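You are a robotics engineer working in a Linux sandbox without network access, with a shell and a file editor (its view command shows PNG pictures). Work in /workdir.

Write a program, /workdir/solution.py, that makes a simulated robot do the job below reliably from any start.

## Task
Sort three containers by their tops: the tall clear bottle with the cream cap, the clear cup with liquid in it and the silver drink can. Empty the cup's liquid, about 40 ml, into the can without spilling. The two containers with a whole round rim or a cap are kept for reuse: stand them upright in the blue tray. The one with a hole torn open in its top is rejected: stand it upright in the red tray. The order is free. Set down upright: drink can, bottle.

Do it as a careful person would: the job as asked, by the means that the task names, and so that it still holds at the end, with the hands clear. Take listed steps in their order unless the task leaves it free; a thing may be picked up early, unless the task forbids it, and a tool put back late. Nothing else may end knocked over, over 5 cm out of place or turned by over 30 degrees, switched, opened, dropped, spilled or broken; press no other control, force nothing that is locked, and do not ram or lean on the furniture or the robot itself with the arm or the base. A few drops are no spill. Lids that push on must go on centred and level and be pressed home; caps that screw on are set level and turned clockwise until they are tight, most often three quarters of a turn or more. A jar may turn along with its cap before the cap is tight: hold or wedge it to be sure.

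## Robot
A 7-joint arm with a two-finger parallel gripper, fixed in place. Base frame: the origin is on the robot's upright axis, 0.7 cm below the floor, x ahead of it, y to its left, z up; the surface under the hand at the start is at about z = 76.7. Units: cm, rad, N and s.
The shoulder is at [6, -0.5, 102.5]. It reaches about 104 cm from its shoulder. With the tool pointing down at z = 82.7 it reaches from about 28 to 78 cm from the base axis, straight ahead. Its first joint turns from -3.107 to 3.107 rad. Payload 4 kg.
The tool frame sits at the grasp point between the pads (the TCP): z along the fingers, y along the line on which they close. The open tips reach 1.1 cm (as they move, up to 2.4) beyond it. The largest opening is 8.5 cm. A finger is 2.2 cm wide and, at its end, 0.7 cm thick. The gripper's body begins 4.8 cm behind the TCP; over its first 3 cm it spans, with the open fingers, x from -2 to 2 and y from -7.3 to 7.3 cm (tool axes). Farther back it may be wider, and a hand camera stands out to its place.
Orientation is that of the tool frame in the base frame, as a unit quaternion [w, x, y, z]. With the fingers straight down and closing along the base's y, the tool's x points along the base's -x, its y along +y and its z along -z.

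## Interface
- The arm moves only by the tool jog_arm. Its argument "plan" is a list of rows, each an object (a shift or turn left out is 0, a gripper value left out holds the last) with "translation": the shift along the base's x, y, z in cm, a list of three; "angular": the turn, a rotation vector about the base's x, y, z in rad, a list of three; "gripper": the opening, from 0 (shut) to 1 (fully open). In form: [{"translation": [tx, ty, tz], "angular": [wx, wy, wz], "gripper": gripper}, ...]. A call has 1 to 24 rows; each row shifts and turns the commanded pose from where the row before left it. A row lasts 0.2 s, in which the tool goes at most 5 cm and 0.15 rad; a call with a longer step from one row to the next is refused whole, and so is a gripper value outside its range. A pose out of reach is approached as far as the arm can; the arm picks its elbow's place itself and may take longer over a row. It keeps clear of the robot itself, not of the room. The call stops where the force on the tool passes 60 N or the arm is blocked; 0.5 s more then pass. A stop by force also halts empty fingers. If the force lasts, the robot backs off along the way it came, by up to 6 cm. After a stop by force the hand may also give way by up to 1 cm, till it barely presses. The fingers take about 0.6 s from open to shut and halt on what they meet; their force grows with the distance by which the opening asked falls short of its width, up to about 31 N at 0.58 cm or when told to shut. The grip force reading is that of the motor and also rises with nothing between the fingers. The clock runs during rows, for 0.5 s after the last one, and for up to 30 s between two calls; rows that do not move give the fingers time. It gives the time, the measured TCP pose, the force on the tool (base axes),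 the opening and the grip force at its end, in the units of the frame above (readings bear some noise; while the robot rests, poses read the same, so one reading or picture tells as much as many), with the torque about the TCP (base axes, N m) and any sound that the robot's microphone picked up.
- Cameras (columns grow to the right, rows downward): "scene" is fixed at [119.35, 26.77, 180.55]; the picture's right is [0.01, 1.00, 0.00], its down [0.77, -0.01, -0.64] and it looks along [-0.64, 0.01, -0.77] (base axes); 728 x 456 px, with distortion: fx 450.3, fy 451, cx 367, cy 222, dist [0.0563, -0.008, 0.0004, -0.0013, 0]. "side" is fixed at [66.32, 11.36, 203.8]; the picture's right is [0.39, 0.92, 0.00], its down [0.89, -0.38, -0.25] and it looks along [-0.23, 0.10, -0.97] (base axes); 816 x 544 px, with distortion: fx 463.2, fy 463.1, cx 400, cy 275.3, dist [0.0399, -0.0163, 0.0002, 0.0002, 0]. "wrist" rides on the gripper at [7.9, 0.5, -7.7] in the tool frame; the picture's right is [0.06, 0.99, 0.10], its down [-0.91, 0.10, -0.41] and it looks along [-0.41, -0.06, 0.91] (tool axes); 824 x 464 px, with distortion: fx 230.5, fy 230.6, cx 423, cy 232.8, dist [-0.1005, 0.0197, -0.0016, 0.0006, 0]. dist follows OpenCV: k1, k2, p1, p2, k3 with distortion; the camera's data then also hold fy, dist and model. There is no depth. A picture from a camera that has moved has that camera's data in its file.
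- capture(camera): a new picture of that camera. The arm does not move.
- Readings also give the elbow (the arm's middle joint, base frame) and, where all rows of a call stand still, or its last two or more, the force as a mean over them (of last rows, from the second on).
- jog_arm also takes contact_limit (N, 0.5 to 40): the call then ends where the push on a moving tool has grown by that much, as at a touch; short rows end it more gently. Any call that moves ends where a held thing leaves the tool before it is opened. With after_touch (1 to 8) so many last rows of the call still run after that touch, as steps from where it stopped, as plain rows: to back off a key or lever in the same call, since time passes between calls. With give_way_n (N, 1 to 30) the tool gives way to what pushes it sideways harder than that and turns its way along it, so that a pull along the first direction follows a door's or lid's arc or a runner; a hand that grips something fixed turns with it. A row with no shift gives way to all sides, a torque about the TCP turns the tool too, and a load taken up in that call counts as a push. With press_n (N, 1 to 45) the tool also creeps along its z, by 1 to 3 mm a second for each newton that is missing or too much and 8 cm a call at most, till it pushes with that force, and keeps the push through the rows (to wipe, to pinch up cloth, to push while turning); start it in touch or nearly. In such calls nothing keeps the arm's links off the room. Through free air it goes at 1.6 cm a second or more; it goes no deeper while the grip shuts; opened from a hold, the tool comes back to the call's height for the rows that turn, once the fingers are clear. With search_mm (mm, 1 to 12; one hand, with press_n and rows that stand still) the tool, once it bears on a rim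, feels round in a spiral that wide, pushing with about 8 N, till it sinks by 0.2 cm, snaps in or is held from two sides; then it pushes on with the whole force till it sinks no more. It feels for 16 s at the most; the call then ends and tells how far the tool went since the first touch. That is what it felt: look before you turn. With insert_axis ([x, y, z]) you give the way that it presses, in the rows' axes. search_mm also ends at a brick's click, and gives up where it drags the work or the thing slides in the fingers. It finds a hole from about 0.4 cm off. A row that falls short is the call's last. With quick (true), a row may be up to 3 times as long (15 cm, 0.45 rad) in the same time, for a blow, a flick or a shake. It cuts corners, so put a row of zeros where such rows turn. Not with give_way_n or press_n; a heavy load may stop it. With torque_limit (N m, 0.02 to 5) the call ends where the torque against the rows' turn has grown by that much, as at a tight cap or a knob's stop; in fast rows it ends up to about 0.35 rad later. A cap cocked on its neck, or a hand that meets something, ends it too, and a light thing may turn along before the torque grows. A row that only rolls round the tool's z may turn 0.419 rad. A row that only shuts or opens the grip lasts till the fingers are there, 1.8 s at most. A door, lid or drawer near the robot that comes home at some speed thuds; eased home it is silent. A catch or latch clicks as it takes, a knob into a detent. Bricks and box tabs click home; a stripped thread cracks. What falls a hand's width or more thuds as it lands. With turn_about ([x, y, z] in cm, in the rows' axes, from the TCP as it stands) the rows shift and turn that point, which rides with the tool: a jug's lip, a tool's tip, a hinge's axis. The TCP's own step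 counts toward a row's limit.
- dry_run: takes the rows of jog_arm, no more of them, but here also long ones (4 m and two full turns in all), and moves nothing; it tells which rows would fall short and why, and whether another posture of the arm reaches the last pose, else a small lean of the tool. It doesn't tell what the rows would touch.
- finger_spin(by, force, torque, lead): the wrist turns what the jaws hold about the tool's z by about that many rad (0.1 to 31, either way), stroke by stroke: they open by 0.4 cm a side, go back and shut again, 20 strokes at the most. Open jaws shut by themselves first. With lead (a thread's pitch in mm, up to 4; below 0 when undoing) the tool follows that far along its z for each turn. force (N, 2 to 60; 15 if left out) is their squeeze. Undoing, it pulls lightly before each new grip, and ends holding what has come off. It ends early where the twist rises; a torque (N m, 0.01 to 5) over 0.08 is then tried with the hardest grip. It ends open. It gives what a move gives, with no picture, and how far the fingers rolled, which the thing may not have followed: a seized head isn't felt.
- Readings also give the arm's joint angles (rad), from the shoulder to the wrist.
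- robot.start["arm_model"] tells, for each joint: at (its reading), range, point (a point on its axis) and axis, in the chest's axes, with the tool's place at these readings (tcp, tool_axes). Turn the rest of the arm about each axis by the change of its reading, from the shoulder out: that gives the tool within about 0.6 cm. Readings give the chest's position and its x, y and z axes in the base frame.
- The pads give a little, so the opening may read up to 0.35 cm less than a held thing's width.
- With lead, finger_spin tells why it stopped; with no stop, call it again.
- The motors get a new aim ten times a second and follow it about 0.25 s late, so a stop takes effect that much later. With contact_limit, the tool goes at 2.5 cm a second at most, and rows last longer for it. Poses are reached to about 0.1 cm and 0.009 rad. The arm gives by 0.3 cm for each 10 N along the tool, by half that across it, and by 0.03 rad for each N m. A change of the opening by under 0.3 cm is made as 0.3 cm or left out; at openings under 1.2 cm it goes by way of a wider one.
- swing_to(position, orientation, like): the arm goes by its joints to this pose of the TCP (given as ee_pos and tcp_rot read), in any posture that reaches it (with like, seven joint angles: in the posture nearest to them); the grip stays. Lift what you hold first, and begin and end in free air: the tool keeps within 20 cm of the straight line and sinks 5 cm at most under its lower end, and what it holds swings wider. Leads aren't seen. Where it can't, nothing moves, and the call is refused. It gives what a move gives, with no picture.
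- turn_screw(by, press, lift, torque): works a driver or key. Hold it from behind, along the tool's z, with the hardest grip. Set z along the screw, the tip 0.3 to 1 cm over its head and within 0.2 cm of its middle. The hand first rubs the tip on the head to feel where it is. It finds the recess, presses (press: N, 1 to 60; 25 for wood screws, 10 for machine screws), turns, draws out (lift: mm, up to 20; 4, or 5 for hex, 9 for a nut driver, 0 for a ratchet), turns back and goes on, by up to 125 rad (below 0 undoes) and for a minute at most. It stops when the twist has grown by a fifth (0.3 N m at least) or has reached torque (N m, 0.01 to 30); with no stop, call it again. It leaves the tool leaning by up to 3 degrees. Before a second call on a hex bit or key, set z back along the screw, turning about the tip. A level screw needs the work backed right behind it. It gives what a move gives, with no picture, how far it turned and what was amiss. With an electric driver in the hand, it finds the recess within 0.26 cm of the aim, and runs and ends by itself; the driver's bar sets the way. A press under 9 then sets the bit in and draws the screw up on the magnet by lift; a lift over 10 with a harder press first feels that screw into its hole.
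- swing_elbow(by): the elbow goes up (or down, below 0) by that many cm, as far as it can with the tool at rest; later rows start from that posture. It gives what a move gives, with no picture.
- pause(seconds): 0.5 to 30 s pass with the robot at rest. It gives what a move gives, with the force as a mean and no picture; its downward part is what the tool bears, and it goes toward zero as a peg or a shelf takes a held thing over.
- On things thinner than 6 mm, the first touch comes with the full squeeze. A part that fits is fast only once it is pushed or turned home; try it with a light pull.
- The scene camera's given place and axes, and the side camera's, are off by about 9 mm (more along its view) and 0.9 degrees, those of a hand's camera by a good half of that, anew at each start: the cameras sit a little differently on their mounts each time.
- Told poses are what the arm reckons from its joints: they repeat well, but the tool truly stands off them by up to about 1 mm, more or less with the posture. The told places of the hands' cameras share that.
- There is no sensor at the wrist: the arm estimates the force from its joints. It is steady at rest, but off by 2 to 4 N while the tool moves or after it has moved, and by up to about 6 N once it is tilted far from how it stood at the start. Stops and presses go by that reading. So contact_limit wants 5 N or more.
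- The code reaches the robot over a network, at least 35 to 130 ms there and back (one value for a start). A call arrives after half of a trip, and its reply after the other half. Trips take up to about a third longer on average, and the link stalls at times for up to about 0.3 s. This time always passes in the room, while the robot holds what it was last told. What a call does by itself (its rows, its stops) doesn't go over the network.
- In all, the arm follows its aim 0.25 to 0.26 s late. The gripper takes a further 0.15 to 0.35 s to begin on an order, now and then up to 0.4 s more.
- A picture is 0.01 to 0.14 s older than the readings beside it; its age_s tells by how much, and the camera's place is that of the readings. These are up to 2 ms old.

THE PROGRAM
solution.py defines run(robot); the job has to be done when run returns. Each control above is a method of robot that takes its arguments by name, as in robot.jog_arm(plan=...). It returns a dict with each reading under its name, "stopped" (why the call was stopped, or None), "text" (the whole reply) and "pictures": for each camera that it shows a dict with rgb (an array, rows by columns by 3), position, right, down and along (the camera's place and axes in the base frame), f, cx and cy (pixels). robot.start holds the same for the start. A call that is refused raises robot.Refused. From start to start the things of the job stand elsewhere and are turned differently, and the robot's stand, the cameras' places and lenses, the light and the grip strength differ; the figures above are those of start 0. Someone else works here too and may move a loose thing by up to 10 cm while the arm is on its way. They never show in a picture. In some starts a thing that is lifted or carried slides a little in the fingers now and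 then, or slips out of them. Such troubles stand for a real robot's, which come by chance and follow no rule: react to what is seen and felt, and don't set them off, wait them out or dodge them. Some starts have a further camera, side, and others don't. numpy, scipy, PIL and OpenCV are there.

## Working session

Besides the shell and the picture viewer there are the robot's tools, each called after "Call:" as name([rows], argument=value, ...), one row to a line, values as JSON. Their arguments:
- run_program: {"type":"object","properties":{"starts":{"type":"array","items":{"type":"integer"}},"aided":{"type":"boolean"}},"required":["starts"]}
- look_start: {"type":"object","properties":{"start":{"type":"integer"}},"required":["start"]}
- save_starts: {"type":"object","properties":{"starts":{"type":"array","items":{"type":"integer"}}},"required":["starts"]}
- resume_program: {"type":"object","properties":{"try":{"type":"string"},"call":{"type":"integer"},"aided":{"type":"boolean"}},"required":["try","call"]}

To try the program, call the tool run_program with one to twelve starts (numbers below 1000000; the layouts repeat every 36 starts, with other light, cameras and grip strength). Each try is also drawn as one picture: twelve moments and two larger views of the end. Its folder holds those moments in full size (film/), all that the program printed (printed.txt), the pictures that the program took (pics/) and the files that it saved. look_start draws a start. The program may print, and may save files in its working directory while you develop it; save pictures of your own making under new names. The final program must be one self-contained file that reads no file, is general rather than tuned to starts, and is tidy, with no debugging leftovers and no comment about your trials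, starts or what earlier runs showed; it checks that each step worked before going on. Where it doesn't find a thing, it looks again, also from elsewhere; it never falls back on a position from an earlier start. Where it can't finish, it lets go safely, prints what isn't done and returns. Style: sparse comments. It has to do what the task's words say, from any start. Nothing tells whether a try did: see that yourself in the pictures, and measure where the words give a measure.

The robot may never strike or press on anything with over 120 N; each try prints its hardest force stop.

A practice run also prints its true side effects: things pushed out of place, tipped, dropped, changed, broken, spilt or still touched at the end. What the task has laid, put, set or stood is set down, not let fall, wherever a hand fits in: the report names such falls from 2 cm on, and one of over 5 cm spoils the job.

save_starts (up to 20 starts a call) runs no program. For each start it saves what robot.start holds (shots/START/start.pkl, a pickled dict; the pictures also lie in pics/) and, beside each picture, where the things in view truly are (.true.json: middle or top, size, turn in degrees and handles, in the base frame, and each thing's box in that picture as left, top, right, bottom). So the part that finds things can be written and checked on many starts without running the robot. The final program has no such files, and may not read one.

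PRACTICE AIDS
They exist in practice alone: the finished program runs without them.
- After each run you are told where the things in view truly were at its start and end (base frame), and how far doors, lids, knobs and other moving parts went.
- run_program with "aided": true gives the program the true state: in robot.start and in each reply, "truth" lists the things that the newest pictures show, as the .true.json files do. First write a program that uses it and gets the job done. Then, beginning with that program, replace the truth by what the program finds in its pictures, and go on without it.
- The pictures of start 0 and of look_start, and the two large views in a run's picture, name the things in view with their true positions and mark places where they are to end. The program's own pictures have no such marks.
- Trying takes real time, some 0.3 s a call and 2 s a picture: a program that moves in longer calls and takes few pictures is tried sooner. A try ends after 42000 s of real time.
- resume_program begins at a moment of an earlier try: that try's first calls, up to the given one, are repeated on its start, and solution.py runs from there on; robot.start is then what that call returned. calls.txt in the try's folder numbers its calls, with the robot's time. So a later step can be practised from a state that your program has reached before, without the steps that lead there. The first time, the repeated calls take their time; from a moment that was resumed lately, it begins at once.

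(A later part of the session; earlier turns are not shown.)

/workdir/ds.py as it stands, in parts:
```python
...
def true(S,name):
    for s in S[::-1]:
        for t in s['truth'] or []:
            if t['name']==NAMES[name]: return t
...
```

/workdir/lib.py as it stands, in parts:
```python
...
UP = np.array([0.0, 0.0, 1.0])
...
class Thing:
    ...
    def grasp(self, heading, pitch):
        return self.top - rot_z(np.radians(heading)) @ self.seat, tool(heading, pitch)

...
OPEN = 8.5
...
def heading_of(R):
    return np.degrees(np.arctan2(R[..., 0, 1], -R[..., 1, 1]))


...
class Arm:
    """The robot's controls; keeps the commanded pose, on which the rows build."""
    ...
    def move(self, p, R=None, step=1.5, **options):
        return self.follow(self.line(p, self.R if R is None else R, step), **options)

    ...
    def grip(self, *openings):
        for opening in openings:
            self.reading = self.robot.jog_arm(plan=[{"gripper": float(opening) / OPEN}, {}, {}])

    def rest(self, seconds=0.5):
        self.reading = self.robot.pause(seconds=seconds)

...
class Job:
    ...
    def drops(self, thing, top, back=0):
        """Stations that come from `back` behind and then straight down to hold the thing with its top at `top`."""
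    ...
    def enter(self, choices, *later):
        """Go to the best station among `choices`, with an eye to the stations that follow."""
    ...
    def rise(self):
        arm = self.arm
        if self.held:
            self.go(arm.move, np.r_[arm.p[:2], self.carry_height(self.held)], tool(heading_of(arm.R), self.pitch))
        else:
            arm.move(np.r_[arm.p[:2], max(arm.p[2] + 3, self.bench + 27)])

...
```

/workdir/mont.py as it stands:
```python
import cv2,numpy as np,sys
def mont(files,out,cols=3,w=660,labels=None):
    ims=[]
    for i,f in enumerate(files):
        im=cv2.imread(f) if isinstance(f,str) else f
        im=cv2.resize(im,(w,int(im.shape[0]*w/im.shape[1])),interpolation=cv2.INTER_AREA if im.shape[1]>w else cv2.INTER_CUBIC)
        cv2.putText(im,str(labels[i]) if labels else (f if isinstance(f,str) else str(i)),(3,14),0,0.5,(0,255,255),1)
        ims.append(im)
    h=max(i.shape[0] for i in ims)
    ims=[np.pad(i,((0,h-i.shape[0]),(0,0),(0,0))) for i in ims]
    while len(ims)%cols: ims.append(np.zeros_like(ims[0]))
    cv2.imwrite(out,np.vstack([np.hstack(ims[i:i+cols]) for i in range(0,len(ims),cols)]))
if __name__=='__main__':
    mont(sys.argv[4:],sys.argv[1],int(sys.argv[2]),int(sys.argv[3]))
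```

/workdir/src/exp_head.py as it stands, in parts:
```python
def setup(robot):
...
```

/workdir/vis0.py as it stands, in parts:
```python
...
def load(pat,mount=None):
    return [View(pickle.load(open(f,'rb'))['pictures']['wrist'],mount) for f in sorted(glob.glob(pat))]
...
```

View /workdir/v/f738.png

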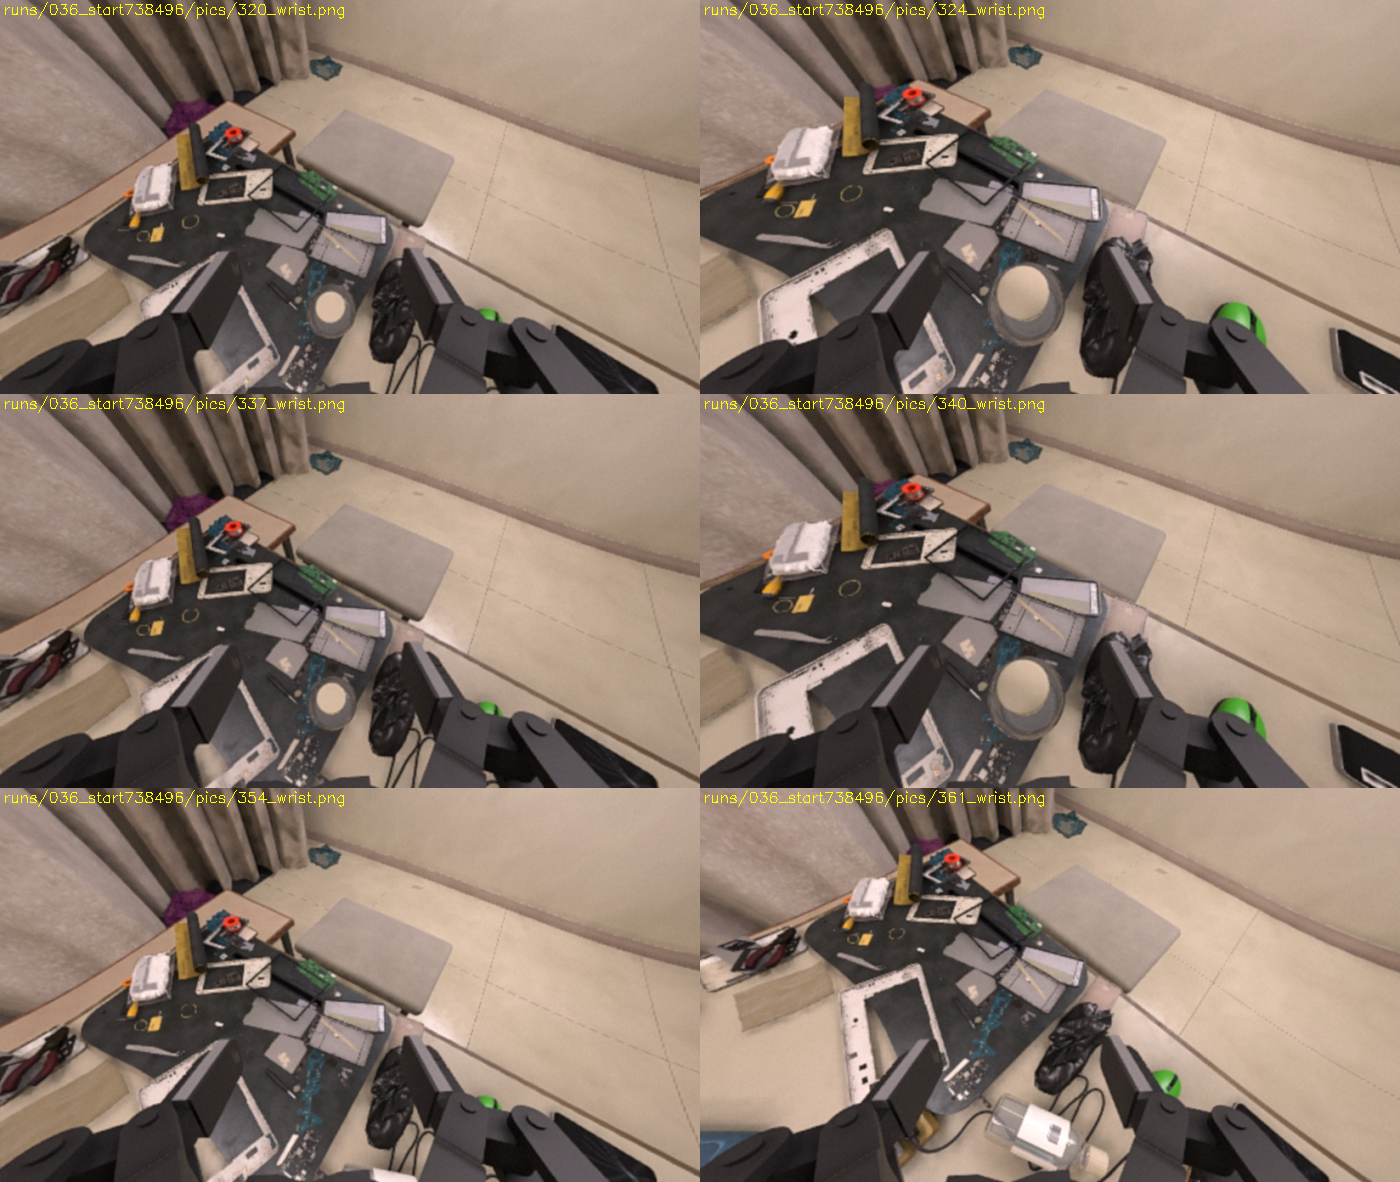

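```bash
cd /workdir && cat > src/exp4.py <<'E'


def run(robot):
    def show(tag,r,cap=True):
        tr=''
        if cap:
            c=robot.capture(camera='scene')
            tr=[(t['centre'],t['tilt']) for t in c.get('truth') or [] if t['name'] in('alcohol bottle','bottle cap')]
        print(tag,r['t'],r['ee_pos'],'F',r['force'],'g',r['grip_width'],r['grip_force'],r['stopped'],[l for l in r['text'].split('\n') if 'heard' in l],tr)
    show('start',robot.start)
    arm=Arm(robot)
    print('heading',heading_of(arm.R),'pitch',np.degrees(np.arcsin(-arm.R[2,2])))
    arm.move(arm.p+2*UP,step=0.5);show('lift2',arm.reading)
    arm.move(np.r_[arm.p[:2],110.35]);show('rise',arm.reading)
    arm.rest(1);show('rest',arm.reading)
E
cat lib.py src/exp4.py > solution.py
```

```text
(no output)
```

Call:
resume_program(try="036_start738496", call=289, aided=true)

```text
start 738496: the program ran to its end; ended at 512 s after 7 calls; force stops 0; side effects: none; picture: runs/038_start738496/film.png
truly, at the start (base frame, cm): alcohol dipping cup middle [44.0, 2.9, 79.1], turned 28.0 degrees; empty drink can middle [44.3, 15.9, 83.4], turned -119.0 degrees; blue sorting tray middle [38.0, 44.3, 78.1], turned -138.0 degrees; red sorting tray middle [33.7, 72.3, 78.1], turned -57.0 degrees; alcohol bottle middle [88.1, 28.4, 85.7], turned -151.0 degrees; grey heating plate plug middle [56.9, 25.2, 79.3], turned 5.0 degrees; grey USB plug middle [64.6, 25.9, 83.4], turned 5.0 degrees; white charging lead middle [64.4, 17.1, 80.2]; power strip switch middle [60.9, 25.6, 79.0], turned to -11.0 degrees (shut -11.0, open 11.0); white phone charger middle [64.6, 25.9, 80.4], turned 5.0 degrees; yellow power strip middle [62.4, 25.7, 77.5], turned 5.0 degrees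; grey heating plate cord middle [59.8, -1.0, 76.9]; black iron plug middle [68.2, 26.3, 79.3], turned 5.0 degrees
truly, at the end (base frame, cm): alcohol dipping cup middle [41.1, 40.9, 79.5], turned 54.0 degrees; empty drink can middle [33.7, 72.4, 83.8], turned -104.0 degrees; blue sorting tray middle [38.0, 44.3, 78.1], turned -138.0 degrees; red sorting tray middle [33.7, 72.3, 78.1], turned -57.0 degrees; alcohol bottle middle [88.6, 28.3, 85.7], turned -146.0 degrees; bottle cap middle [88.6, 28.3, 93.9], turned -146.0 degrees; jack flex board middle [92.8, 29.3, 77.4], turned -107.0 degrees; long blue tablet board middle [87.5, 32.4, 77.4], turned -85.0 degrees; earpiece speaker middle [93.6, 29.4, 77.5], turned -109.0 degrees; antenna clip middle [94.8, 29.5, 77.4], turned -70.0 degrees; graphite foil scrap middle [94.1, 33.0, 77.4], its own corners [[93.0, 33.8, 77.3], [93.6, 31.7, 77.3], [95.2, 32.1, 77.3], [94.6, 34.3, 77.3]], 100% lying open; grey phone board middle [80.6, 25.1, 77.5], turned -84.0 degrees; black antenna flex middle [86.9, 36.2, 77.4], turned -85.0 degrees; bent steel strip middle [90.7, 37.5, 77.4], turned -84.0 degrees; cream side rail middle [77.8, 29.9, 77.4], turned -86.0 degrees; black precision screwdriver middle [84.8, 38.2, 77.8], turned -93.0 degrees
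truly, parts that move: power strip switch turns from -11 (shut) to 11 (open) degrees: -11 at the start, -11 to -11 on the way, -11 at the end; heating plate switch turns from -11 (shut) to 11 (open) degrees: -11 at the start, -11 to -11 on the way, -11 at the end; tweezer leaf turns from 0 (shut) to 4 (open) degrees: -0 at the start, -0 to -0 on the way, -0 at the end; soldering iron switch turns from -11 (shut) to 11 (open) degrees: -11 at the start, -11 to -11 on the way, -11 at the end; pliers handle turns from 0 (shut) to 32 (open) degrees: -0 at the start, -0 to -0 on the way, -0 at the end
start 506.7 [88.25, 28.38, 93.84] F [0.4, 1.4, -0.6] g 3.2 88.7 None [] [([88.2, 28.4, 85.7], 0), ([88.2, 28.3, 94.0], 0)]
heading 39.08962349693687 pitch 35.03925942010117
lift2 509.0 [88.19, 28.31, 95.85] F [-0.5, 0.0, -2.0] g 3.2 88.3 None [] [([88.3, 28.4, 86.2], 0), ([88.3, 28.4, 94.4], 0)]
rise 510.6 [88.16, 28.31, 103.08] F [-0.4, -0.5, -1.3] g 2.61 0.0 stopped in row 6: the held thing left the tool; the commanded pose is now the measured one [] [([88.6, 28.3, 85.7], 0), ([88.6, 28.3, 93.9], 0)]
rest 512.2 [88.17, 28.32, 103.05] F [-0.9, -0.3, -1.3] g 2.57 0.0 None [] [([88.6, 28.3, 85.7], 0), ([88.6, 28.3, 93.9], 0)]
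```

```bash
cd /workdir && grep -h "capture place bottle" runs/0*/log.txt | grep -o "tilt [0-9]* rel .*" | grep -v "rel \[-\?[0-9][0-9]" | awk '{print $2,$4,$5,$6}' | awk '{z=$4; gsub(/\]/,"",z); print "tilt",$1,"z",z}' | sort | uniq -c | sort -k1 -n -r | head -30; echo; grep -l "left the tool" runs/0*/log.txt | while read f; do echo $f; grep -B2 -A1 "left the tool" $f | grep -v "#" | sed 's/ q \[.*\] / /' | cut -c1-150 | head -8; done | head -90
```

```text
     16 tilt 0 z -8.4
     16 tilt 0 z -8.3
      6 tilt 1 z -8.3
      3 tilt 1 z -8.4
      3 tilt 0 z -8.2
      1 tilt 1 z -8.2
      1 tilt 0 z -9.7
      1 tilt 0 z -9.6
      1 tilt 0 z -8.1

runs/009_start2/log.txt
136 jog_arm 206.3 [36.3, 7.82, 90.21] F [1.1, 3.3, -0.5] g 4.73 2.9  
138 capture lifted can can [36.3, 7.9, 86.1] tilt 0 rel [0.0, 0.1, -4.1]
139 jog_arm 208.9 [36.28, 7.77, 96.53] F [-2.3, 2.7, -0.1] g 4.69 0.0 STOP stopped in row 6: the held thing left the tool; the commanded pose is now t
141 capture trouble can [36.4, 8.5, 84.2] tilt 0 rel [0.1, 0.7, -12.3]
runs/009_start30/log.txt
134 jog_arm 206.9 [33.51, 13.03, 86.3] F [0.5, 0.2, 0.8] g 6.19 0.1  
135 jog_arm 208.4 [33.51, 13.03, 86.31] F [0.5, 0.2, 1.1] g 5.47 2.8  
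136 jog_arm 210.6 [33.52, 13.0, 86.33] F [0.8, 0.1, 0.5] g 4.83 0.1 STOP stopped in row 3: the held thing left the tool; the commanded pose is now the
137 jog_arm 212.3 [33.58, 12.95, 88.28] F [-0.1, 1.3, -0.5] g 4.83 0.1  
runs/009_start4/log.txt
136 jog_arm 222.6 [32.57, 13.23, 89.39] F [0.1, -2.1, -1.1] g 4.76 10.2  
138 capture lifted can can [32.6, 13.2, 85.3] tilt 0 rel [0.0, -0.0, -4.1]
139 jog_arm 225.5 [32.59, 13.22, 98.8] F [0.4, -1.0, -0.8] g 4.73 9.8 STOP stopped in row 7: the held thing left the tool; the commanded pose is now t
141 capture trouble can [32.6, 13.2, 94.7] tilt 0 rel [0.0, -0.0, -4.1]
runs/010_start2/log.txt
126 jog_arm 304.0 [36.15, 7.72, 87.85] F [-3.3, -0.5, -2.1] g 6.05 0.1  
127 jog_arm 305.6 [36.14, 7.71, 87.9] F [-3.5, -1.0, -1.7] g 5.27 15.2  
128 jog_arm 307.4 [36.12, 7.66, 89.84] F [-2.6, -0.9, -2.4] g 5.24 7.9 STOP stopped in row 6: the held thing left the tool; the commanded pose is now 
129 jog_arm 308.4 [36.12, 7.66, 89.83] F [-2.6, -0.8, -2.5] g 5.24 8.7  
runs/010_start3/log.txt
134 jog_arm 310.0 [42.57, 9.92, 87.18] F [1.1, 3.0, 1.5] g 5.4 5.5  
135 jog_arm 311.6 [42.57, 9.92, 87.18] F [1.1, 2.9, 0.6] g 6.01 0.0  
136 jog_arm 314.1 [42.6, 9.82, 87.15] F [1.1, 1.7, 0.5] g 5.4 0.1 STOP stopped in row 3: the held thing left the tool; the commanded pose is now the m
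137 jog_arm 315.7 [42.6, 9.82, 87.14] F [1.0, 1.9, 0.4] g 6.01 0.0  
--
140 jog_arm 320.5 [42.6, 9.82, 87.14] F [1.0, 1.9, 0.6] g 4.91 0.0  
141 jog_arm 322.1 [42.6, 9.82, 87.14] F [0.9, 1.9, 0.6] g 6.01 0.1  
142 jog_arm 324.1 [42.6, 9.84, 87.19] F [0.9, 1.7, 0.7] g 4.91 0.0 STOP stopped in row 3: the held thing left the tool; the commanded pose is now the 
runs/010_start4/log.txt
127 jog_arm 307.6 [32.54, 13.27, 87.54] F [1.6, -1.2, 2.6] g 5.29 7.1  
128 jog_arm 309.4 [32.55, 13.31, 89.52] F [0.1, -1.7, -0.8] g 5.29 7.2  
129 jog_arm 311.4 [32.55, 13.33, 99.94] F [-0.8, -2.3, -0.3] g 5.29 6.6 STOP stopped in row 8: the held thing left the tool; the commanded pose is now
130 jog_arm 313.6 [32.42, 13.25, 109.15] F [2.5, -0.4, -0.6] g 5.29 6.8  
runs/022_start27/log.txt
169 jog_arm 335.4 [44.47, -6.16, 88.79] F [1.1, 1.2, 2.7] g 6.24 0.1  
170 jog_arm 337.0 [44.47, -6.16, 88.79] F [1.0, 1.5, 3.0] g 5.76 0.5  
171 jog_arm 338.9 [44.46, -6.16, 88.76] F [1.4, 1.0, 2.8] g 5.4 0.2 STOP stopped in row 3: the held thing left the tool; the commanded pose is now the
173 capture ease_on can can [44.8, -5.7, 84.2] tilt 0 rel [0.3, 0.5, -4.6]
runs/022_start35/log.txt
199 jog_arm 385.7 [25.71, 5.87, 87.09] F [-1.5, 0.8, 1.3] g 6.16 0.0  
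200 jog_arm 387.1 [25.71, 5.87, 87.09] F [-1.5, 0.9, 1.3] g 5.76 0.0  
201 jog_arm 389.1 [25.68, 5.88, 87.13] F [-1.7, 0.5, 0.7] g 6.24 0.1 STOP stopped in row 3: the held thing left the tool; the commanded pose is now th
203 capture ease_on can can [25.8, 5.3, 82.6] tilt 0 rel [0.1, -0.6, -4.5]
```

```bash
cd /workdir && python - <<'E'
import json
for c in ('scene','side','wrist'):
    try:
        for t in json.load(open(f'shots/28/pics/000_{c}.true.json'))['things']:
            if 'bottle' in t['name']: print(t)
    except Exception as e: print(e)
import cv2
im=cv2.imread('runs/036_start738496/pics/361_wrist.png');a=im[350:464,320:500]
im=cv2.imread('runs/036_start738496/pics/364_wrist.png')
f=cv2.imread('runs/036_start738496/film/03_95s.png');print(f.shape)
h,w=f.shape[:2];b=f[int(h*.72):int(h*.97),int(w*.73):int(w*.88)]
from mont import mont
mont([a,b,im],'v/b.png',2,700)
E
```

```text
{'name': 'alcohol bottle', 'centre': [88.1, 28.4, 85.7], 'size': [6.7, 6.7, 16.8], 'yaw': -151.0, 'tilt': 0, 'foot_top_z': [77.3, 94.1], 'box': [508, 240, 556, 303]}
{'name': 'alcohol bottle', 'centre': [88.1, 28.4, 85.7], 'size': [6.7, 6.7, 16.8], 'yaw': -151.0, 'tilt': 0, 'foot_top_z': [77.3, 94.1], 'box': [334, 85, 367, 138]}
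{'name': 'alcohol bottle', 'centre': [88.1, 28.4, 85.7], 'size': [6.7, 6.7, 16.8], 'yaw': -151.0, 'tilt': 0, 'foot_top_z': [77.3, 94.1], 'box': [398, 328, 419, 373]}
(400, 640, 3)
```

View /workdir/v/b.png

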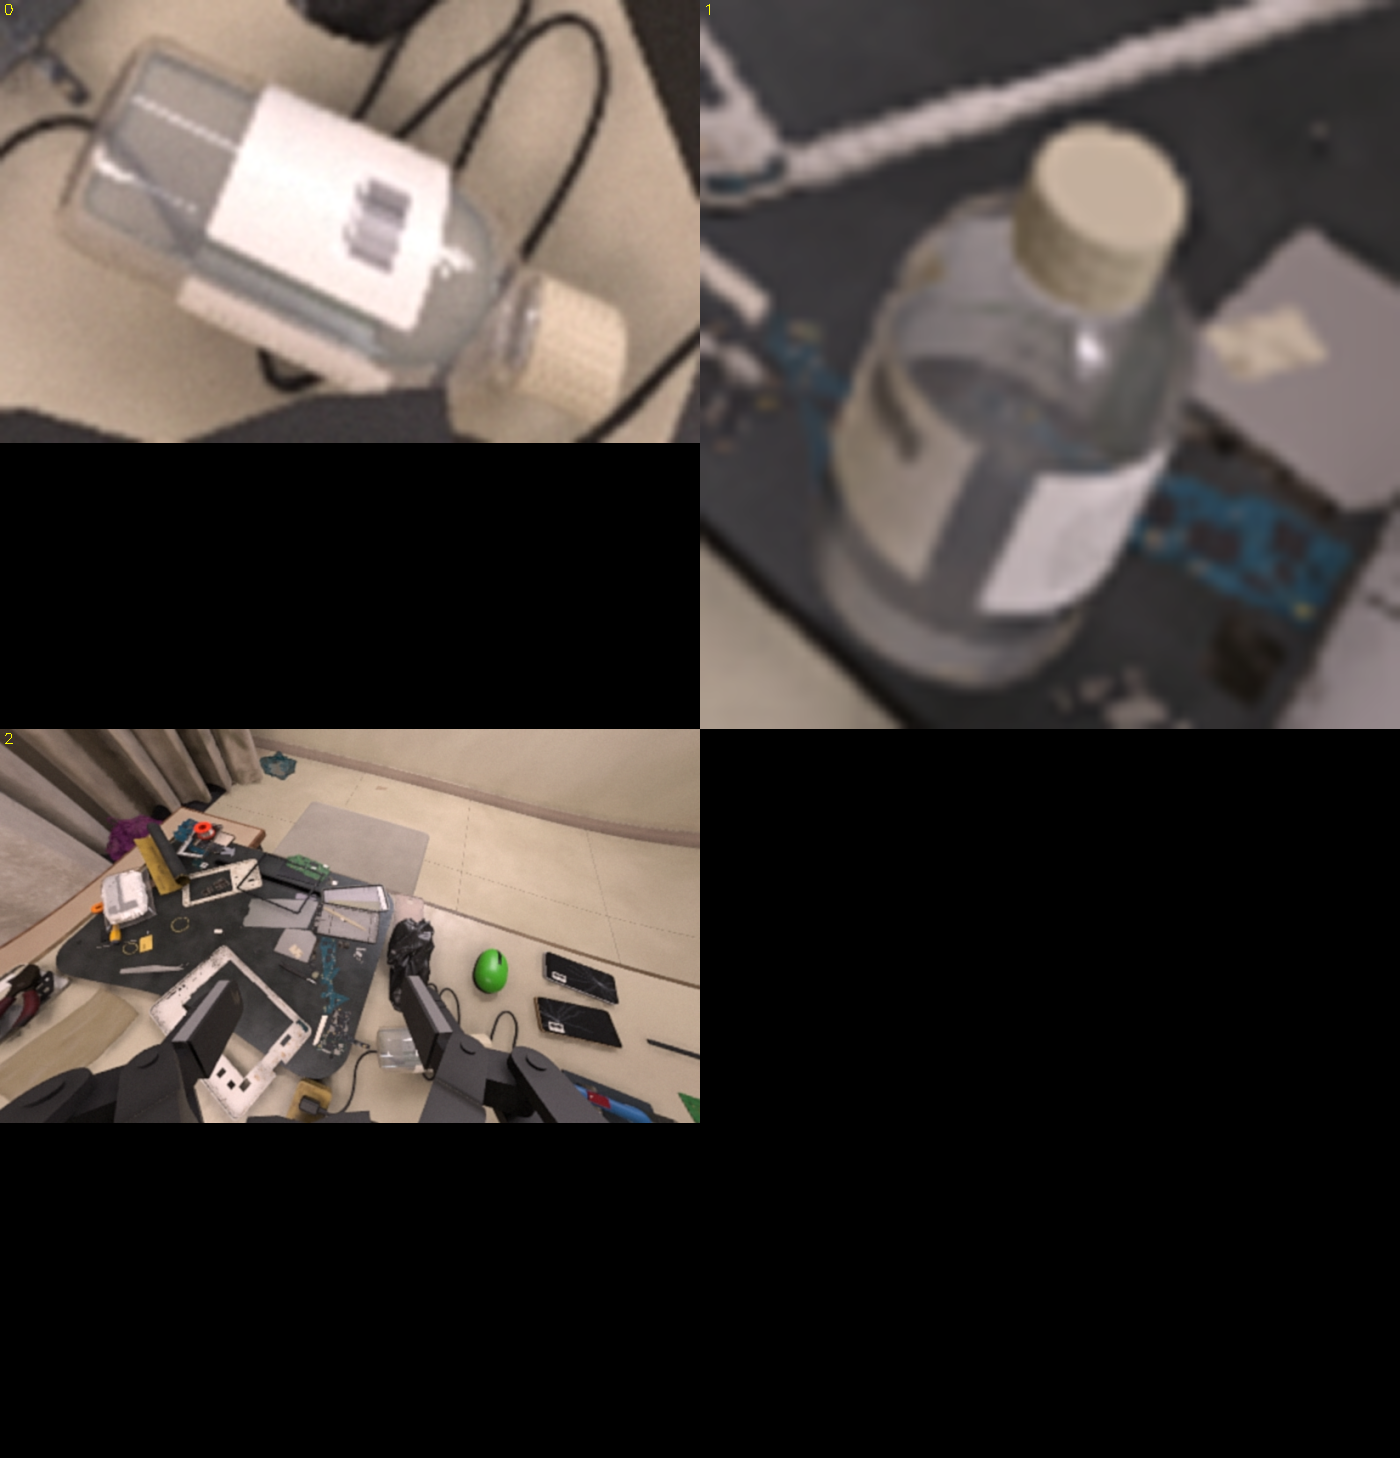

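Call:
resume_program(try="036_start738496", call=305, aided=true)

```text
start 738496: the program ran to its end; ended at 539 s after 7 calls; force stops 0; side effects: alcohol bottle tipped; black driver was pushed out of place; alcohol bottle was dropped, not set down; picture: runs/039_start738496/film.png
truly, at the start (base frame, cm): alcohol dipping cup middle [44.0, 2.9, 79.1], turned 28.0 degrees; empty drink can middle [44.3, 15.9, 83.4], turned -119.0 degrees; blue sorting tray middle [38.0, 44.3, 78.1], turned -138.0 degrees; red sorting tray middle [33.7, 72.3, 78.1], turned -57.0 degrees; alcohol bottle middle [88.1, 28.4, 85.7], turned -151.0 degrees; grey heating plate plug middle [56.9, 25.2, 79.3], turned 5.0 degrees; grey USB plug middle [64.6, 25.9, 83.4], turned 5.0 degrees; white charging lead middle [64.4, 17.1, 80.2]; power strip switch middle [60.9, 25.6, 79.0], turned to -11.0 degrees (shut -11.0, open 11.0); white phone charger middle [64.6, 25.9, 80.4], turned 5.0 degrees; yellow power strip middle [62.4, 25.7, 77.5], turned 5.0 degrees; grey heating plate cord middle [59.8, -1.0, 76.9]; black iron plug middle [68.2, 26.3, 79.3], turned 5.0 degrees
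truly, at the end (base frame, cm): alcohol dipping cup middle [41.1, 40.9, 79.5], turned 54.0 degrees; empty drink can middle [33.7, 72.4, 83.8], turned -104.0 degrees; blue sorting tray middle [38.0, 44.3, 78.1], turned -138.0 degrees; red sorting tray middle [33.7, 72.3, 78.1], turned -57.0 degrees; alcohol bottle middle [83.1, 40.4, 80.7], turned -152.0 degrees; jack flex board middle [92.8, 29.3, 77.4], turned -107.0 degrees; earpiece speaker middle [93.6, 29.4, 77.5], turned -109.0 degrees; long blue tablet board middle [87.5, 32.5, 77.4], turned -84.0 degrees; antenna clip middle [94.8, 29.5, 77.4], turned -70.0 degrees; graphite foil scrap middle [94.1, 33.0, 77.4], its own corners [[93.0, 33.8, 77.3], [93.6, 31.7, 77.3], [95.2, 32.1, 77.3], [94.6, 34.3, 77.3]], 100% lying open; grey phone board middle [80.6, 25.1, 77.5], turned -84.0 degrees; black antenna flex middle [86.9, 36.2, 77.4], turned -85.0 degrees; black precision screwdriver middle [88.8, 38.6, 77.9], turned -51.0 degrees; bent steel strip middle [90.7, 37.5, 77.4], turned -84.0 degrees; cream side rail middle [77.8, 29.9, 77.4], turned -86.0 degrees; grey phone chassis middle [98.8, 34.6, 78.1], turned -74.0 degrees
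truly, parts that move: power strip switch turns from -11 (shut) to 11 (open) degrees: -11 at the start, -11 to -11 on the way, -11 at the end
start 532.2 [88.48, 28.34, 93.83] F [0.9, 1.2, 0.8] g 2.57 0.1 None [] [([83.1, 40.4, 80.7], 91)]
heading 39.18541291714288 pitch 35.05698178695527
lift2 534.2 [88.52, 28.33, 95.87] F [0.1, 0.2, -1.4] g 2.57 0.1 None [] [([83.1, 40.4, 80.7], 91)]
rise 537.0 [88.49, 28.24, 110.38] F [0.9, -1.3, -2.3] g 2.57 0.0 None [] [([83.1, 40.4, 80.7], 91)]
rest 538.6 [88.47, 28.29, 110.39] F [0.7, -1.0, -2.4] g 2.57 0.1 None [] [([83.1, 40.4, 80.7], 91)]
```

```bash
cd /workdir && grep "capture place bottle" runs/0*/log.txt | grep -- "-9\.[67]\]"; echo; grep "capture place cup" runs/0*/log.txt | grep -o "runs/[0-9a-z_]*\|cup \[[^]]*\] tilt [0-9]* rel \[[^]]*\]" | paste - - 2>/dev/null | grep -o "tilt.*" | awk '{print $2,$6}' | sort | uniq -c | sort -n -r | head; echo;  grep -h "capture place can" runs/0*/log.txt | grep -o "can \[[^]]*\] tilt [0-9]* rel \[[^]]*\]" | grep -o "tilt.*" | awk '{print $6}' | sort | uniq -c | sort -n -r | head -20; grep -n "bottle" src/aided_job.py | head
```

```text
runs/022_start31/log.txt:196 capture place bottle bottle [36.0, 11.5, 100.9] tilt 0 rel [-0.0, -0.1, -9.6]
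runs/022_start31/log.txt:204 capture place bottle bottle [35.9, 11.2, 100.8] tilt 0 rel [-0.1, -0.2, -9.7]

      6 1 -0.9]
      5 1 -0.7]
      4 0 -0.9]
      3 1 -1.0]
      3 1 -0.5]
      3 1 -0.3]
      3 0 -1.1]
      2 2 -0.3]
      2 1 -1.1]
      2 1 -0.4]

     20 -4.4]
     14 -4.5]
      6 -4.3]
      2 -5.5]
      2 -4.6]
      2 -4.1]
      1 -4.2]
      1 -3.9]
2:NAMES={'cup':'alcohol dipping cup','can':'empty drink can','bottle':'alcohol bottle','blue tray':'blue sorting tray','red tray':'red sorting tray'}
11:        self.bottle = Thing("bottle", 1.6, 3.4, 18.1, 1.2, 3.2, (45, 15, 25, 35, 55, 70), 1.2)
13:        self.things, self.trays = (self.cup, self.can, self.bottle), (self.blue, self.red)
160:        for thing,tray in((self.cup,self.blue),(self.can,self.red),(self.bottle,self.blue)):
```

```bash
cd /workdir && cat > src/exp4.py <<'E'


def run(robot):
    def show(tag,r,cap=True):
        c=robot.capture(camera='scene')
        tr=[(t['centre'],t['tilt'],'rel %.1f'%(t['centre'][2]-r['ee_pos'][2])) for t in c.get('truth') or [] if t['name'] in('alcohol bottle',)]
        print(tag,r['t'],r['ee_pos'][2],'g',r['grip_width'],r['grip_force'],(r['stopped'] or '')[:40],tr)
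    show('start',robot.start)
    arm=Arm(robot)
    for k in range(16):
        arm.move(arm.p+(0.5 if k<6 else 1.3)*UP,step=0.5);show('lift',arm.reading)
        if arm.squeeze<2: break
E
cat lib.py src/exp4.py > solution.py
```

```text
(no output)
```

Call:
resume_program(try="036_start738496", call=289, aided=true)

```text
start 738496: the program ran to its end; ended at 516 s after 15 calls; force stops 0; side effects: none; picture: runs/040_start738496/film.png
truly, at the start (base frame, cm): alcohol dipping cup middle [44.0, 2.9, 79.1], turned 28.0 degrees; empty drink can middle [44.3, 15.9, 83.4], turned -119.0 degrees; blue sorting tray middle [38.0, 44.3, 78.1], turned -138.0 degrees; red sorting tray middle [33.7, 72.3, 78.1], turned -57.0 degrees; alcohol bottle middle [88.1, 28.4, 85.7], turned -151.0 degrees; grey heating plate plug middle [56.9, 25.2, 79.3], turned 5.0 degrees; grey USB plug middle [64.6, 25.9, 83.4], turned 5.0 degrees; white charging lead middle [64.4, 17.1, 80.2]; power strip switch middle [60.9, 25.6, 79.0], turned to -11.0 degrees (shut -11.0, open 11.0); white phone charger middle [64.6, 25.9, 80.4], turned 5.0 degrees; yellow power strip middle [62.4, 25.7, 77.5], turned 5.0 degrees; grey heating plate cord middle [59.8, -1.0, 76.9]; black iron plug middle [68.2, 26.3, 79.3], turned 5.0 degrees
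truly, at the end (base frame, cm): alcohol dipping cup middle [41.1, 40.9, 79.5], turned 54.0 degrees; empty drink can middle [33.7, 72.4, 83.8], turned -104.0 degrees; blue sorting tray middle [38.0, 44.3, 78.1], turned -138.0 degrees; red sorting tray middle [33.7, 72.3, 78.1], turned -57.0 degrees; alcohol bottle middle [88.2, 28.3, 85.7], turned -146.0 degrees; bottle cap middle [88.2, 28.3, 93.9], turned -146.0 degrees; jack flex board middle [92.8, 29.3, 77.4], turned -107.0 degrees; long blue tablet board middle [87.5, 32.4, 77.4], turned -85.0 degrees; earpiece speaker middle [93.6, 29.4, 77.5], turned -109.0 degrees; antenna clip middle [94.8, 29.5, 77.4], turned -70.0 degrees; graphite foil scrap middle [94.1, 33.0, 77.4], its own corners [[93.0, 33.8, 77.3], [93.6, 31.7, 77.3], [95.2, 32.1, 77.3], [94.6, 34.3, 77.3]], 100% lying open; grey phone board middle [80.6, 25.1, 77.5], turned -84.0 degrees; black antenna flex middle [86.9, 36.2, 77.4], turned -85.0 degrees; bent steel strip middle [90.7, 37.5, 77.4], turned -84.0 degrees; cream side rail middle [77.8, 29.9, 77.4], turned -86.0 degrees; black precision screwdriver middle [84.8, 38.2, 77.8], turned -93.0 degrees
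truly, parts that move: power strip switch turns from -11 (shut) to 11 (open) degrees: -11 at the start, -11 to -11 on the way, -11 at the end
start 506.7 93.84 g 3.2 88.7  [([88.2, 28.4, 85.7], 0, 'rel -8.1')]
lift 507.9 94.36 g 3.2 88.5  [([88.2, 28.4, 86.2], 0, 'rel -8.2')]
lift 509.1 94.79 g 3.2 88.8  [([88.2, 28.4, 86.7], 0, 'rel -8.1')]
lift 510.3 95.37 g 3.2 89.0  [([88.1, 28.4, 87.3], 0, 'rel -8.1')]
lift 511.6 95.78 g 3.2 89.0  [([88.1, 28.4, 87.7], 0, 'rel -8.1')]
lift 512.8 96.29 g 3.2 88.7  [([88.2, 28.3, 88.2], 0, 'rel -8.1')]
lift 514.1 96.79 g 3.2 88.9  [([88.2, 28.3, 88.7], 0, 'rel -8.1')]
lift 515.5 98.11 g 2.61 0.0 stopped in row 4: the held thing left th [([88.2, 28.3, 85.7], 0, 'rel -12.4')]
```

```bash
cd /workdir && cat src/exp_head.py src/exp3.py ds.py; grep -h "g 6\.[0-9]* [0-9]" runs/037_start738496/log.txt | sed 's/ q \[.*\] / /' | head -22 | cut -c1-110
```

```text
def setup(robot):
    job=Job(robot)
    N={'alcohol dipping cup':job.cup,'empty drink can':job.can,'alcohol bottle':job.bottle,'blue sorting tray':job.trays[0],'red sorting tray':job.trays[1]}
    job.arm.move(job.arm.p+np.array([-5,0,10]))
    for c in robot.start['pictures']:
      for t in robot.capture(camera=c)['truth']:
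        o=N.get(t['name'])
        if o is not None:
            o.top=np.r_[t['centre'][:2],t['foot_top_z'][0]+o.height]
            if isinstance(o,Tray): o.heading=t['yaw']+90;job.bench=t['foot_top_z'][0]
    def tr(name='empty drink can'):
        for t in robot.capture(camera='wrist')['truth']:
            if t['name']==name: return t
    def rd():
        a=job.arm.reading
        return f"{a['grip_width']}/{a['grip_force']}"+('S' if a['stopped'] else '')
    F=open('exp.txt','w')
    def out(*a,**k): print(*a,file=F,flush=True,**k)
    return job,job.arm,tr,rd,out
def run(robot):
    import os
    job,arm,tr,rd,out=setup(robot)
    cup,can=job.cup,job.can
    n=int(os.getcwd().split('start')[-1])
    st=job.enter(job.drops(can,can.top))
    t=tr();can.top[:2]=t['centre'][:2];out('#',st.heading,t['yaw'])
    for dh in list(range(-40,41,2))+list(range(39,-40,-2)):
        h=st.heading+dh
        low=can.top-rot_z(np.radians(h))@can.seat;R=tool(h,st.pitch)
        arm.move(low,R)
        arm.grip(5.4);w,f,T=arm.reading['grip_width'],arm.squeeze,arm.reading['text'];arm.rest();T+=arm.reading['text']
        out(round(h-t['yaw']),w,f,arm.squeeze,int('crack' in T))
        arm.grip(5.9)
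        if 'crack' in T: break
    out('#',tr()['yaw'])
    arm.grip(OPEN);job.rise()
import pickle,glob,numpy as np,cv2
from mont import mont
np.set_printoptions(precision=2,suppress=True,linewidth=170)
NAMES={'cup':'alcohol dipping cup','can':'empty drink can','bottle':'alcohol bottle','blue tray':'blue sorting tray','red tray':'red sorting tray'}
def shots(d): return pickle.load(open(d+'/shots.pkl','rb'))
def dirs(p='009'): return sorted([f[:-10] for f in glob.glob(f'runs/{p}*/shots.pkl')],key=lambda d:(d[:8],int(d.split('start')[1])))
def tagged(S,*tags): return [s for s in S if s['tag'] in tags]
def bgr(s): return np.ascontiguousarray(s['pic']['rgb'][...,::-1])
def true(S,name):
    for s in S[::-1]:
        for t in s['truth'] or []:
            if t['name']==NAMES[name]: return t
def top(S,o):
    t=true(S,o.name)
    return None if t is None else np.r_[t['centre'][:2],t['foot_top_z'][0]+o.height]
import os,time
from lib import *
def pose(s):
    w,x,y,z=s['state']['tcp_rot'];return np.array(s['state']['ee_pos']),Rotation.from_quat([x,y,z,w]).as_matrix()
def view(s,mount=np.zeros(6)):
    p,R=pose(s);b=hand_balls(s['state']['grip_width']);b=b[b[:,2]>-8]
    return View(s['pic'],np.c_[p+b[:,:3]@R.T,b[:,3]+0.25],mount)
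def mount_of(d,S):
    f=d+'/mount.npy'
    if not os.path.exists(f): np.save(f,calibrate([view(s) for s in S[1:16]]))
    return np.load(f)


BLUE,RED=Tray("blue tray",(-1,.5,.5)),Tray("red tray",(1,-1,0))
CUP=Thing("cup",BLUE,((0,3.47),(5.85,2.75),(4.25,2.97)),3.5,6.0,(-.45,0,2.1),6.8,(48, 40, 56))
CAN=Thing("can",RED,((0,2.6),),2.9,14.5,(.4,0,2.9),5.4,(58, 35, 45, 72, 88))
BOT=Thing("bottle",BLUE,((0,1.61),),3.4,18.1,(0,0,1.4),3.2,(45, 15, 25, 35, 55, 70))
def r(x): return 'None' if x is None else ' '.join('%5.2f'%v for v in np.ravel(x))
def df(a,b): return r(None if a is None else a-b)
88 jog_arm 203.2 [44.05, 3.34, 79.98] F [1.1, 0.0, 0.4] g 6.8 78.1  
89 jog_arm 204.9 [44.05, 3.4, 81.99] F [0.8, -0.3, -0.8] g 6.8 78.0  
90 jog_arm 208.5 [44.07, 3.35, 101.73] F [0.5, -1.2, -2.4] g 6.83 85.5  
91 swing_to 210.8 [44.94, 2.92, 101.68] F [-0.1, 0.5, -1.0] g 6.83 85.9  
95 jog_arm 216.2 [43.6, 12.38, 96.12] F [-0.3, 0.6, 0.4] g 6.83 85.8  
98 jog_arm 219.3 [43.58, 12.64, 94.51] F [0.0, -0.4, -0.3] g 6.83 86.1  
99 jog_arm 224.6 [43.62, 13.98, 94.27] F [-1.9, -1.0, 1.1] g 6.83 85.2  
100 jog_arm 226.2 [43.53, 14.6, 94.7] F [-0.9, -2.2, 0.0] g 6.83 84.8  
101 pause 228.8 [43.52, 14.58, 94.7] F [-0.9, -2.1, 0.1] g 6.83 84.4  
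102 jog_arm 232.5 [43.59, 12.61, 96.25] F [0.9, 0.0, 0.1] g 6.83 84.4  
103 jog_arm 234.9 [44.97, 2.87, 101.69] F [0.5, 0.0, 0.2] g 6.83 84.7  
106 swing_to 238.7 [46.84, 24.52, 101.7] F [1.9, -1.2, -0.2] g 6.83 84.5  
110 jog_arm 244.2 [40.9, 41.68, 101.75] F [1.4, -0.4, 0.3] g 6.83 84.2  
111 jog_arm 251.6 [40.95, 41.6, 84.94] F [0.9, -1.4, 0.7] g 6.73 52.8  
112 jog_arm 255.8 [40.93, 41.63, 80.04] F [1.6, 0.4, 0.2] g 6.73 53.0 STOP stopped in row 18: the force on the
126 jog_arm 280.7 [44.27, 15.75, 87.77] F [0.3, 0.7, -0.2] g 6.11 0.1  
127 jog_arm 282.2 [44.2, 15.8, 87.74] F [-0.1, -0.1, -0.1] g 6.11 0.0  
131 jog_arm 287.3 [44.21, 15.8, 87.75] F [-0.1, 0.0, -0.1] g 6.11 0.0  
132 jog_arm 288.2 [44.25, 15.76, 87.79] F [0.6, -0.7, 0.7] g 6.11 0.1  
136 jog_arm 293.3 [44.24, 15.77, 87.79] F [0.5, -0.6, 0.6] g 6.11 0.1  
137 jog_arm 294.2 [44.21, 15.77, 87.78] F [0.8, -0.3, 0.3] g 6.11 0.1  
141 jog_arm 299.2 [44.21, 15.77, 87.78] F [0.7, -0.3, 0.2] g 6.11 0.1  
```

```bash
cd /workdir && cat > src/exp5.py <<'E'
def run(robot):
    import os
    job,arm,tr,rd,out=setup(robot)
    b=job.bottle;b.seat=(0.5,0,8.5);b.pitches=(30,)
    n=int(os.getcwd().split('start')[-1])
    st=job.enter(job.drops(b,b.top))
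    t=tr('alcohol bottle');out('#',st.heading,t)
    off=st.poses[-1][0]-b.top
    arm.move(b.top+off+12*UP);tr()
    arm.move(b.top+off+6*UP);tr()
    out('down',arm.move(b.top+off,step=0.6,contact_limit=8),arm.reading['force']);tr()
    for dh in np.linspace(-16,16,25):
        arm.move(*b.grasp(st.heading+dh,st.pitch))
        arm.grip(6.05);T=arm.reading['text'];out(rd(),[l for l in T.split('\n') if 'heard' in l],end=' ')
        arm.grip(7.3)
        if 'crack' in T: break
    out('\n',tr('alcohol bottle'))
    arm.move(*b.grasp(st.heading,st.pitch));arm.grip(6.05)
    p=arm.p.copy();arm.move(p+3*UP,step=0.5);out('lifted',rd(),tr('alcohol bottle'));arm.move(p,step=0.5);arm.grip(7.3)
    if n==28:
      for d in np.arange(8,1.9,-0.5):
        b.seat=(0,0,d);arm.move(*b.grasp(st.heading,st.pitch));arm.grip(2.5);out(d,rd(),arm.reading['force']);arm.grip(arm.reading['grip_width']+0.6)
    arm.grip(OPEN);job.rise()
E
cat lib.py src/exp_head.py src/exp5.py > solution.py
```

```text
(no output)
```

Call:
run_program(starts=[28,3,21], aided=true)

```text
start 28: the program ran to its end; ended at 189 s after 137 calls; force stops 0; side effects: none; picture: runs/041_start28/film.png
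truly, at the start (base frame, cm): alcohol dipping cup middle [44.0, 2.9, 79.1], turned 28.0 degrees; empty drink can middle [44.3, 15.9, 83.4], turned -119.0 degrees; blue sorting tray middle [38.0, 44.3, 78.1], turned -138.0 degrees; red sorting tray middle [33.7, 72.3, 78.1], turned -57.0 degrees; alcohol bottle middle [88.1, 28.4, 85.7], turned -151.0 degrees
truly, at the end (base frame, cm): alcohol dipping cup middle [44.0, 2.9, 79.1], turned 28.0 degrees; empty drink can middle [44.3, 15.9, 83.4], turned -119.0 degrees; blue sorting tray middle [38.0, 44.3, 78.1], turned -138.0 degrees; red sorting tray middle [33.7, 72.3, 78.1], turned -57.0 degrees; alcohol bottle middle [88.4, 28.8, 85.7], turned -151.0 degrees; bottle cap middle [88.4, 28.8, 93.9], turned -151.0 degrees; jack flex board middle [92.7, 29.3, 77.4], turned -107.0 degrees; long blue tablet board middle [87.4, 32.9, 77.4], turned -84.0 degrees; earpiece speaker middle [93.6, 29.4, 77.5], turned -109.0 degrees; grey phone board middle [80.6, 25.1, 77.5], turned -84.0 degrees; graphite foil scrap middle [94.1, 33.0, 77.4], its own corners [[93.0, 33.8, 77.3], [93.6, 31.7, 77.3], [95.2, 32.1, 77.3], [94.6, 34.3, 77.3]], 100% lying open; black antenna flex middle [86.9, 36.3, 77.4], turned -85.0 degrees; bent steel strip middle [90.7, 37.5, 77.4], turned -82.0 degrees; cream side rail middle [77.8, 29.9, 77.4], turned -86.0 degrees; black precision screwdriver middle [84.8, 38.2, 77.8], turned -93.0 degrees; small blue contact board middle [77.1, 32.9, 77.6], turned -104.0 degrees
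truly, parts that move: power strip switch turns from -11 (shut) to 11 (open) degrees: -11 at the start, -11 to -11 on the way, -11 at the end

start 3: the program ran to its end; ended at 147 s after 98 calls; force stops 0; side effects: none; picture: runs/041_start3/film.png
truly, at the start (base frame, cm): alcohol dipping cup middle [41.6, 1.2, 79.2], turned 148.0 degrees; empty drink can middle [42.7, 9.9, 83.5], turned 122.0 degrees; blue sorting tray middle [41.0, 29.6, 78.2], turned 96.0 degrees; red sorting tray middle [27.9, 50.7, 78.2], turned 8.0 degrees; alcohol bottle middle [83.4, 15.2, 85.8], turned -155.0 degrees
truly, at the end (base frame, cm): alcohol dipping cup middle [41.6, 1.2, 79.2], turned 148.0 degrees; empty drink can middle [42.7, 9.9, 83.5], turned 122.0 degrees; blue sorting tray middle [41.0, 29.6, 78.2], turned 96.0 degrees; red sorting tray middle [27.9, 50.7, 78.2], turned 8.0 degrees; alcohol bottle middle [83.9, 16.0, 85.8], turned -154.0 degrees; bottle cap middle [83.9, 16.0, 94.0], turned -154.0 degrees; jack flex board middle [86.6, 18.8, 77.5], turned -84.0 degrees; long blue tablet board middle [82.8, 20.0, 77.5], turned -88.0 degrees; earpiece speaker middle [88.9, 15.8, 77.6], turned -114.0 degrees; grey phone board middle [75.6, 12.4, 77.6], turned -89.0 degrees; antenna clip middle [90.2, 13.3, 77.5], turned -67.0 degrees; black precision screwdriver middle [78.4, 21.8, 77.9], turned -104.0 degrees; graphite foil scrap middle [89.6, 19.3, 77.5], its own corners [[88.6, 20.2, 77.4], [89.1, 18.0, 77.4], [90.6, 18.4, 77.4], [90.2, 20.5, 77.4]], 100% lying open; black antenna flex middle [82.7, 23.3, 77.5], turned -93.0 degrees; bent steel strip middle [86.4, 24.0, 77.5], turned -79.0 degrees; cream side rail middle [73.2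, 17.4, 77.5], turned -90.0 degrees

start 21: the program ran to its end; ended at 148 s after 98 calls; force stops 0; side effects: none; picture: runs/041_start21/film.png
truly, at the start (base frame, cm): alcohol dipping cup middle [29.9, -12.3, 78.4], turned 137.0 degrees; empty drink can middle [43.8, -6.0, 82.7], turned -157.0 degrees; blue sorting tray middle [49.0, 21.3, 77.4], turned -30.0 degrees; red sorting tray middle [41.3, 49.3, 77.4], turned -168.0 degrees; alcohol bottle middle [85.7, -1.5, 85.0], turned -163.0 degrees
truly, at the end (base frame, cm): alcohol dipping cup middle [29.9, -12.3, 78.4], turned 137.0 degrees; empty drink can middle [43.8, -6.0, 82.7], turned -157.0 degrees; blue sorting tray middle [49.0, 21.3, 77.4], turned -30.0 degrees; red sorting tray middle [41.3, 49.3, 77.4], turned -168.0 degrees; alcohol bottle middle [86.5, -0.4, 85.0], turned -160.0 degrees; bottle cap middle [86.5, -0.4, 93.2], turned -160.0 degrees; jack flex board middle [90.5, -1.9, 76.7], turned -70.0 degrees; long blue tablet board middle [86.0, 3.8, 76.7], turned -97.0 degrees; earpiece speaker middle [91.4, -4.6, 76.8], turned -108.0 degrees; black precision screwdriver middle [82.4, 5.7, 77.1], turned -144.0 degrees; grey phone board middle [77.7, -3.2, 76.8], turned -97.0 degrees; antenna clip middle [92.4, -1.9, 76.7], turned -82.0 degrees; graphite foil scrap middle [92.5, 1.6, 76.6], its own corners [[91.7, 2.7, 76.6], [91.8, 0.5, 76.6], [93.4, 0.6, 76.6], [93.3, 2.8, 76.6]], 100% lying open; small blue contact board middle [80.4, 6.3, 76.9], turned -104.0 degrees; black antenna flex middle [86.4, 7.0, 76.7], turned -108.0 degrees; bent steel strip middle [90.3, 7.3, 76.7], turned -86.0 degrees
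truly, parts that move: tweezer leaf turns from 0 (shut) to 4 (open) degrees: -0 at the start, -0 to -0 on the way, -0 at the end; power strip switch turns from -11 (shut) to 11 (open) degrees: -11 at the start, -11 to -11 on the way, -11 at the end
```

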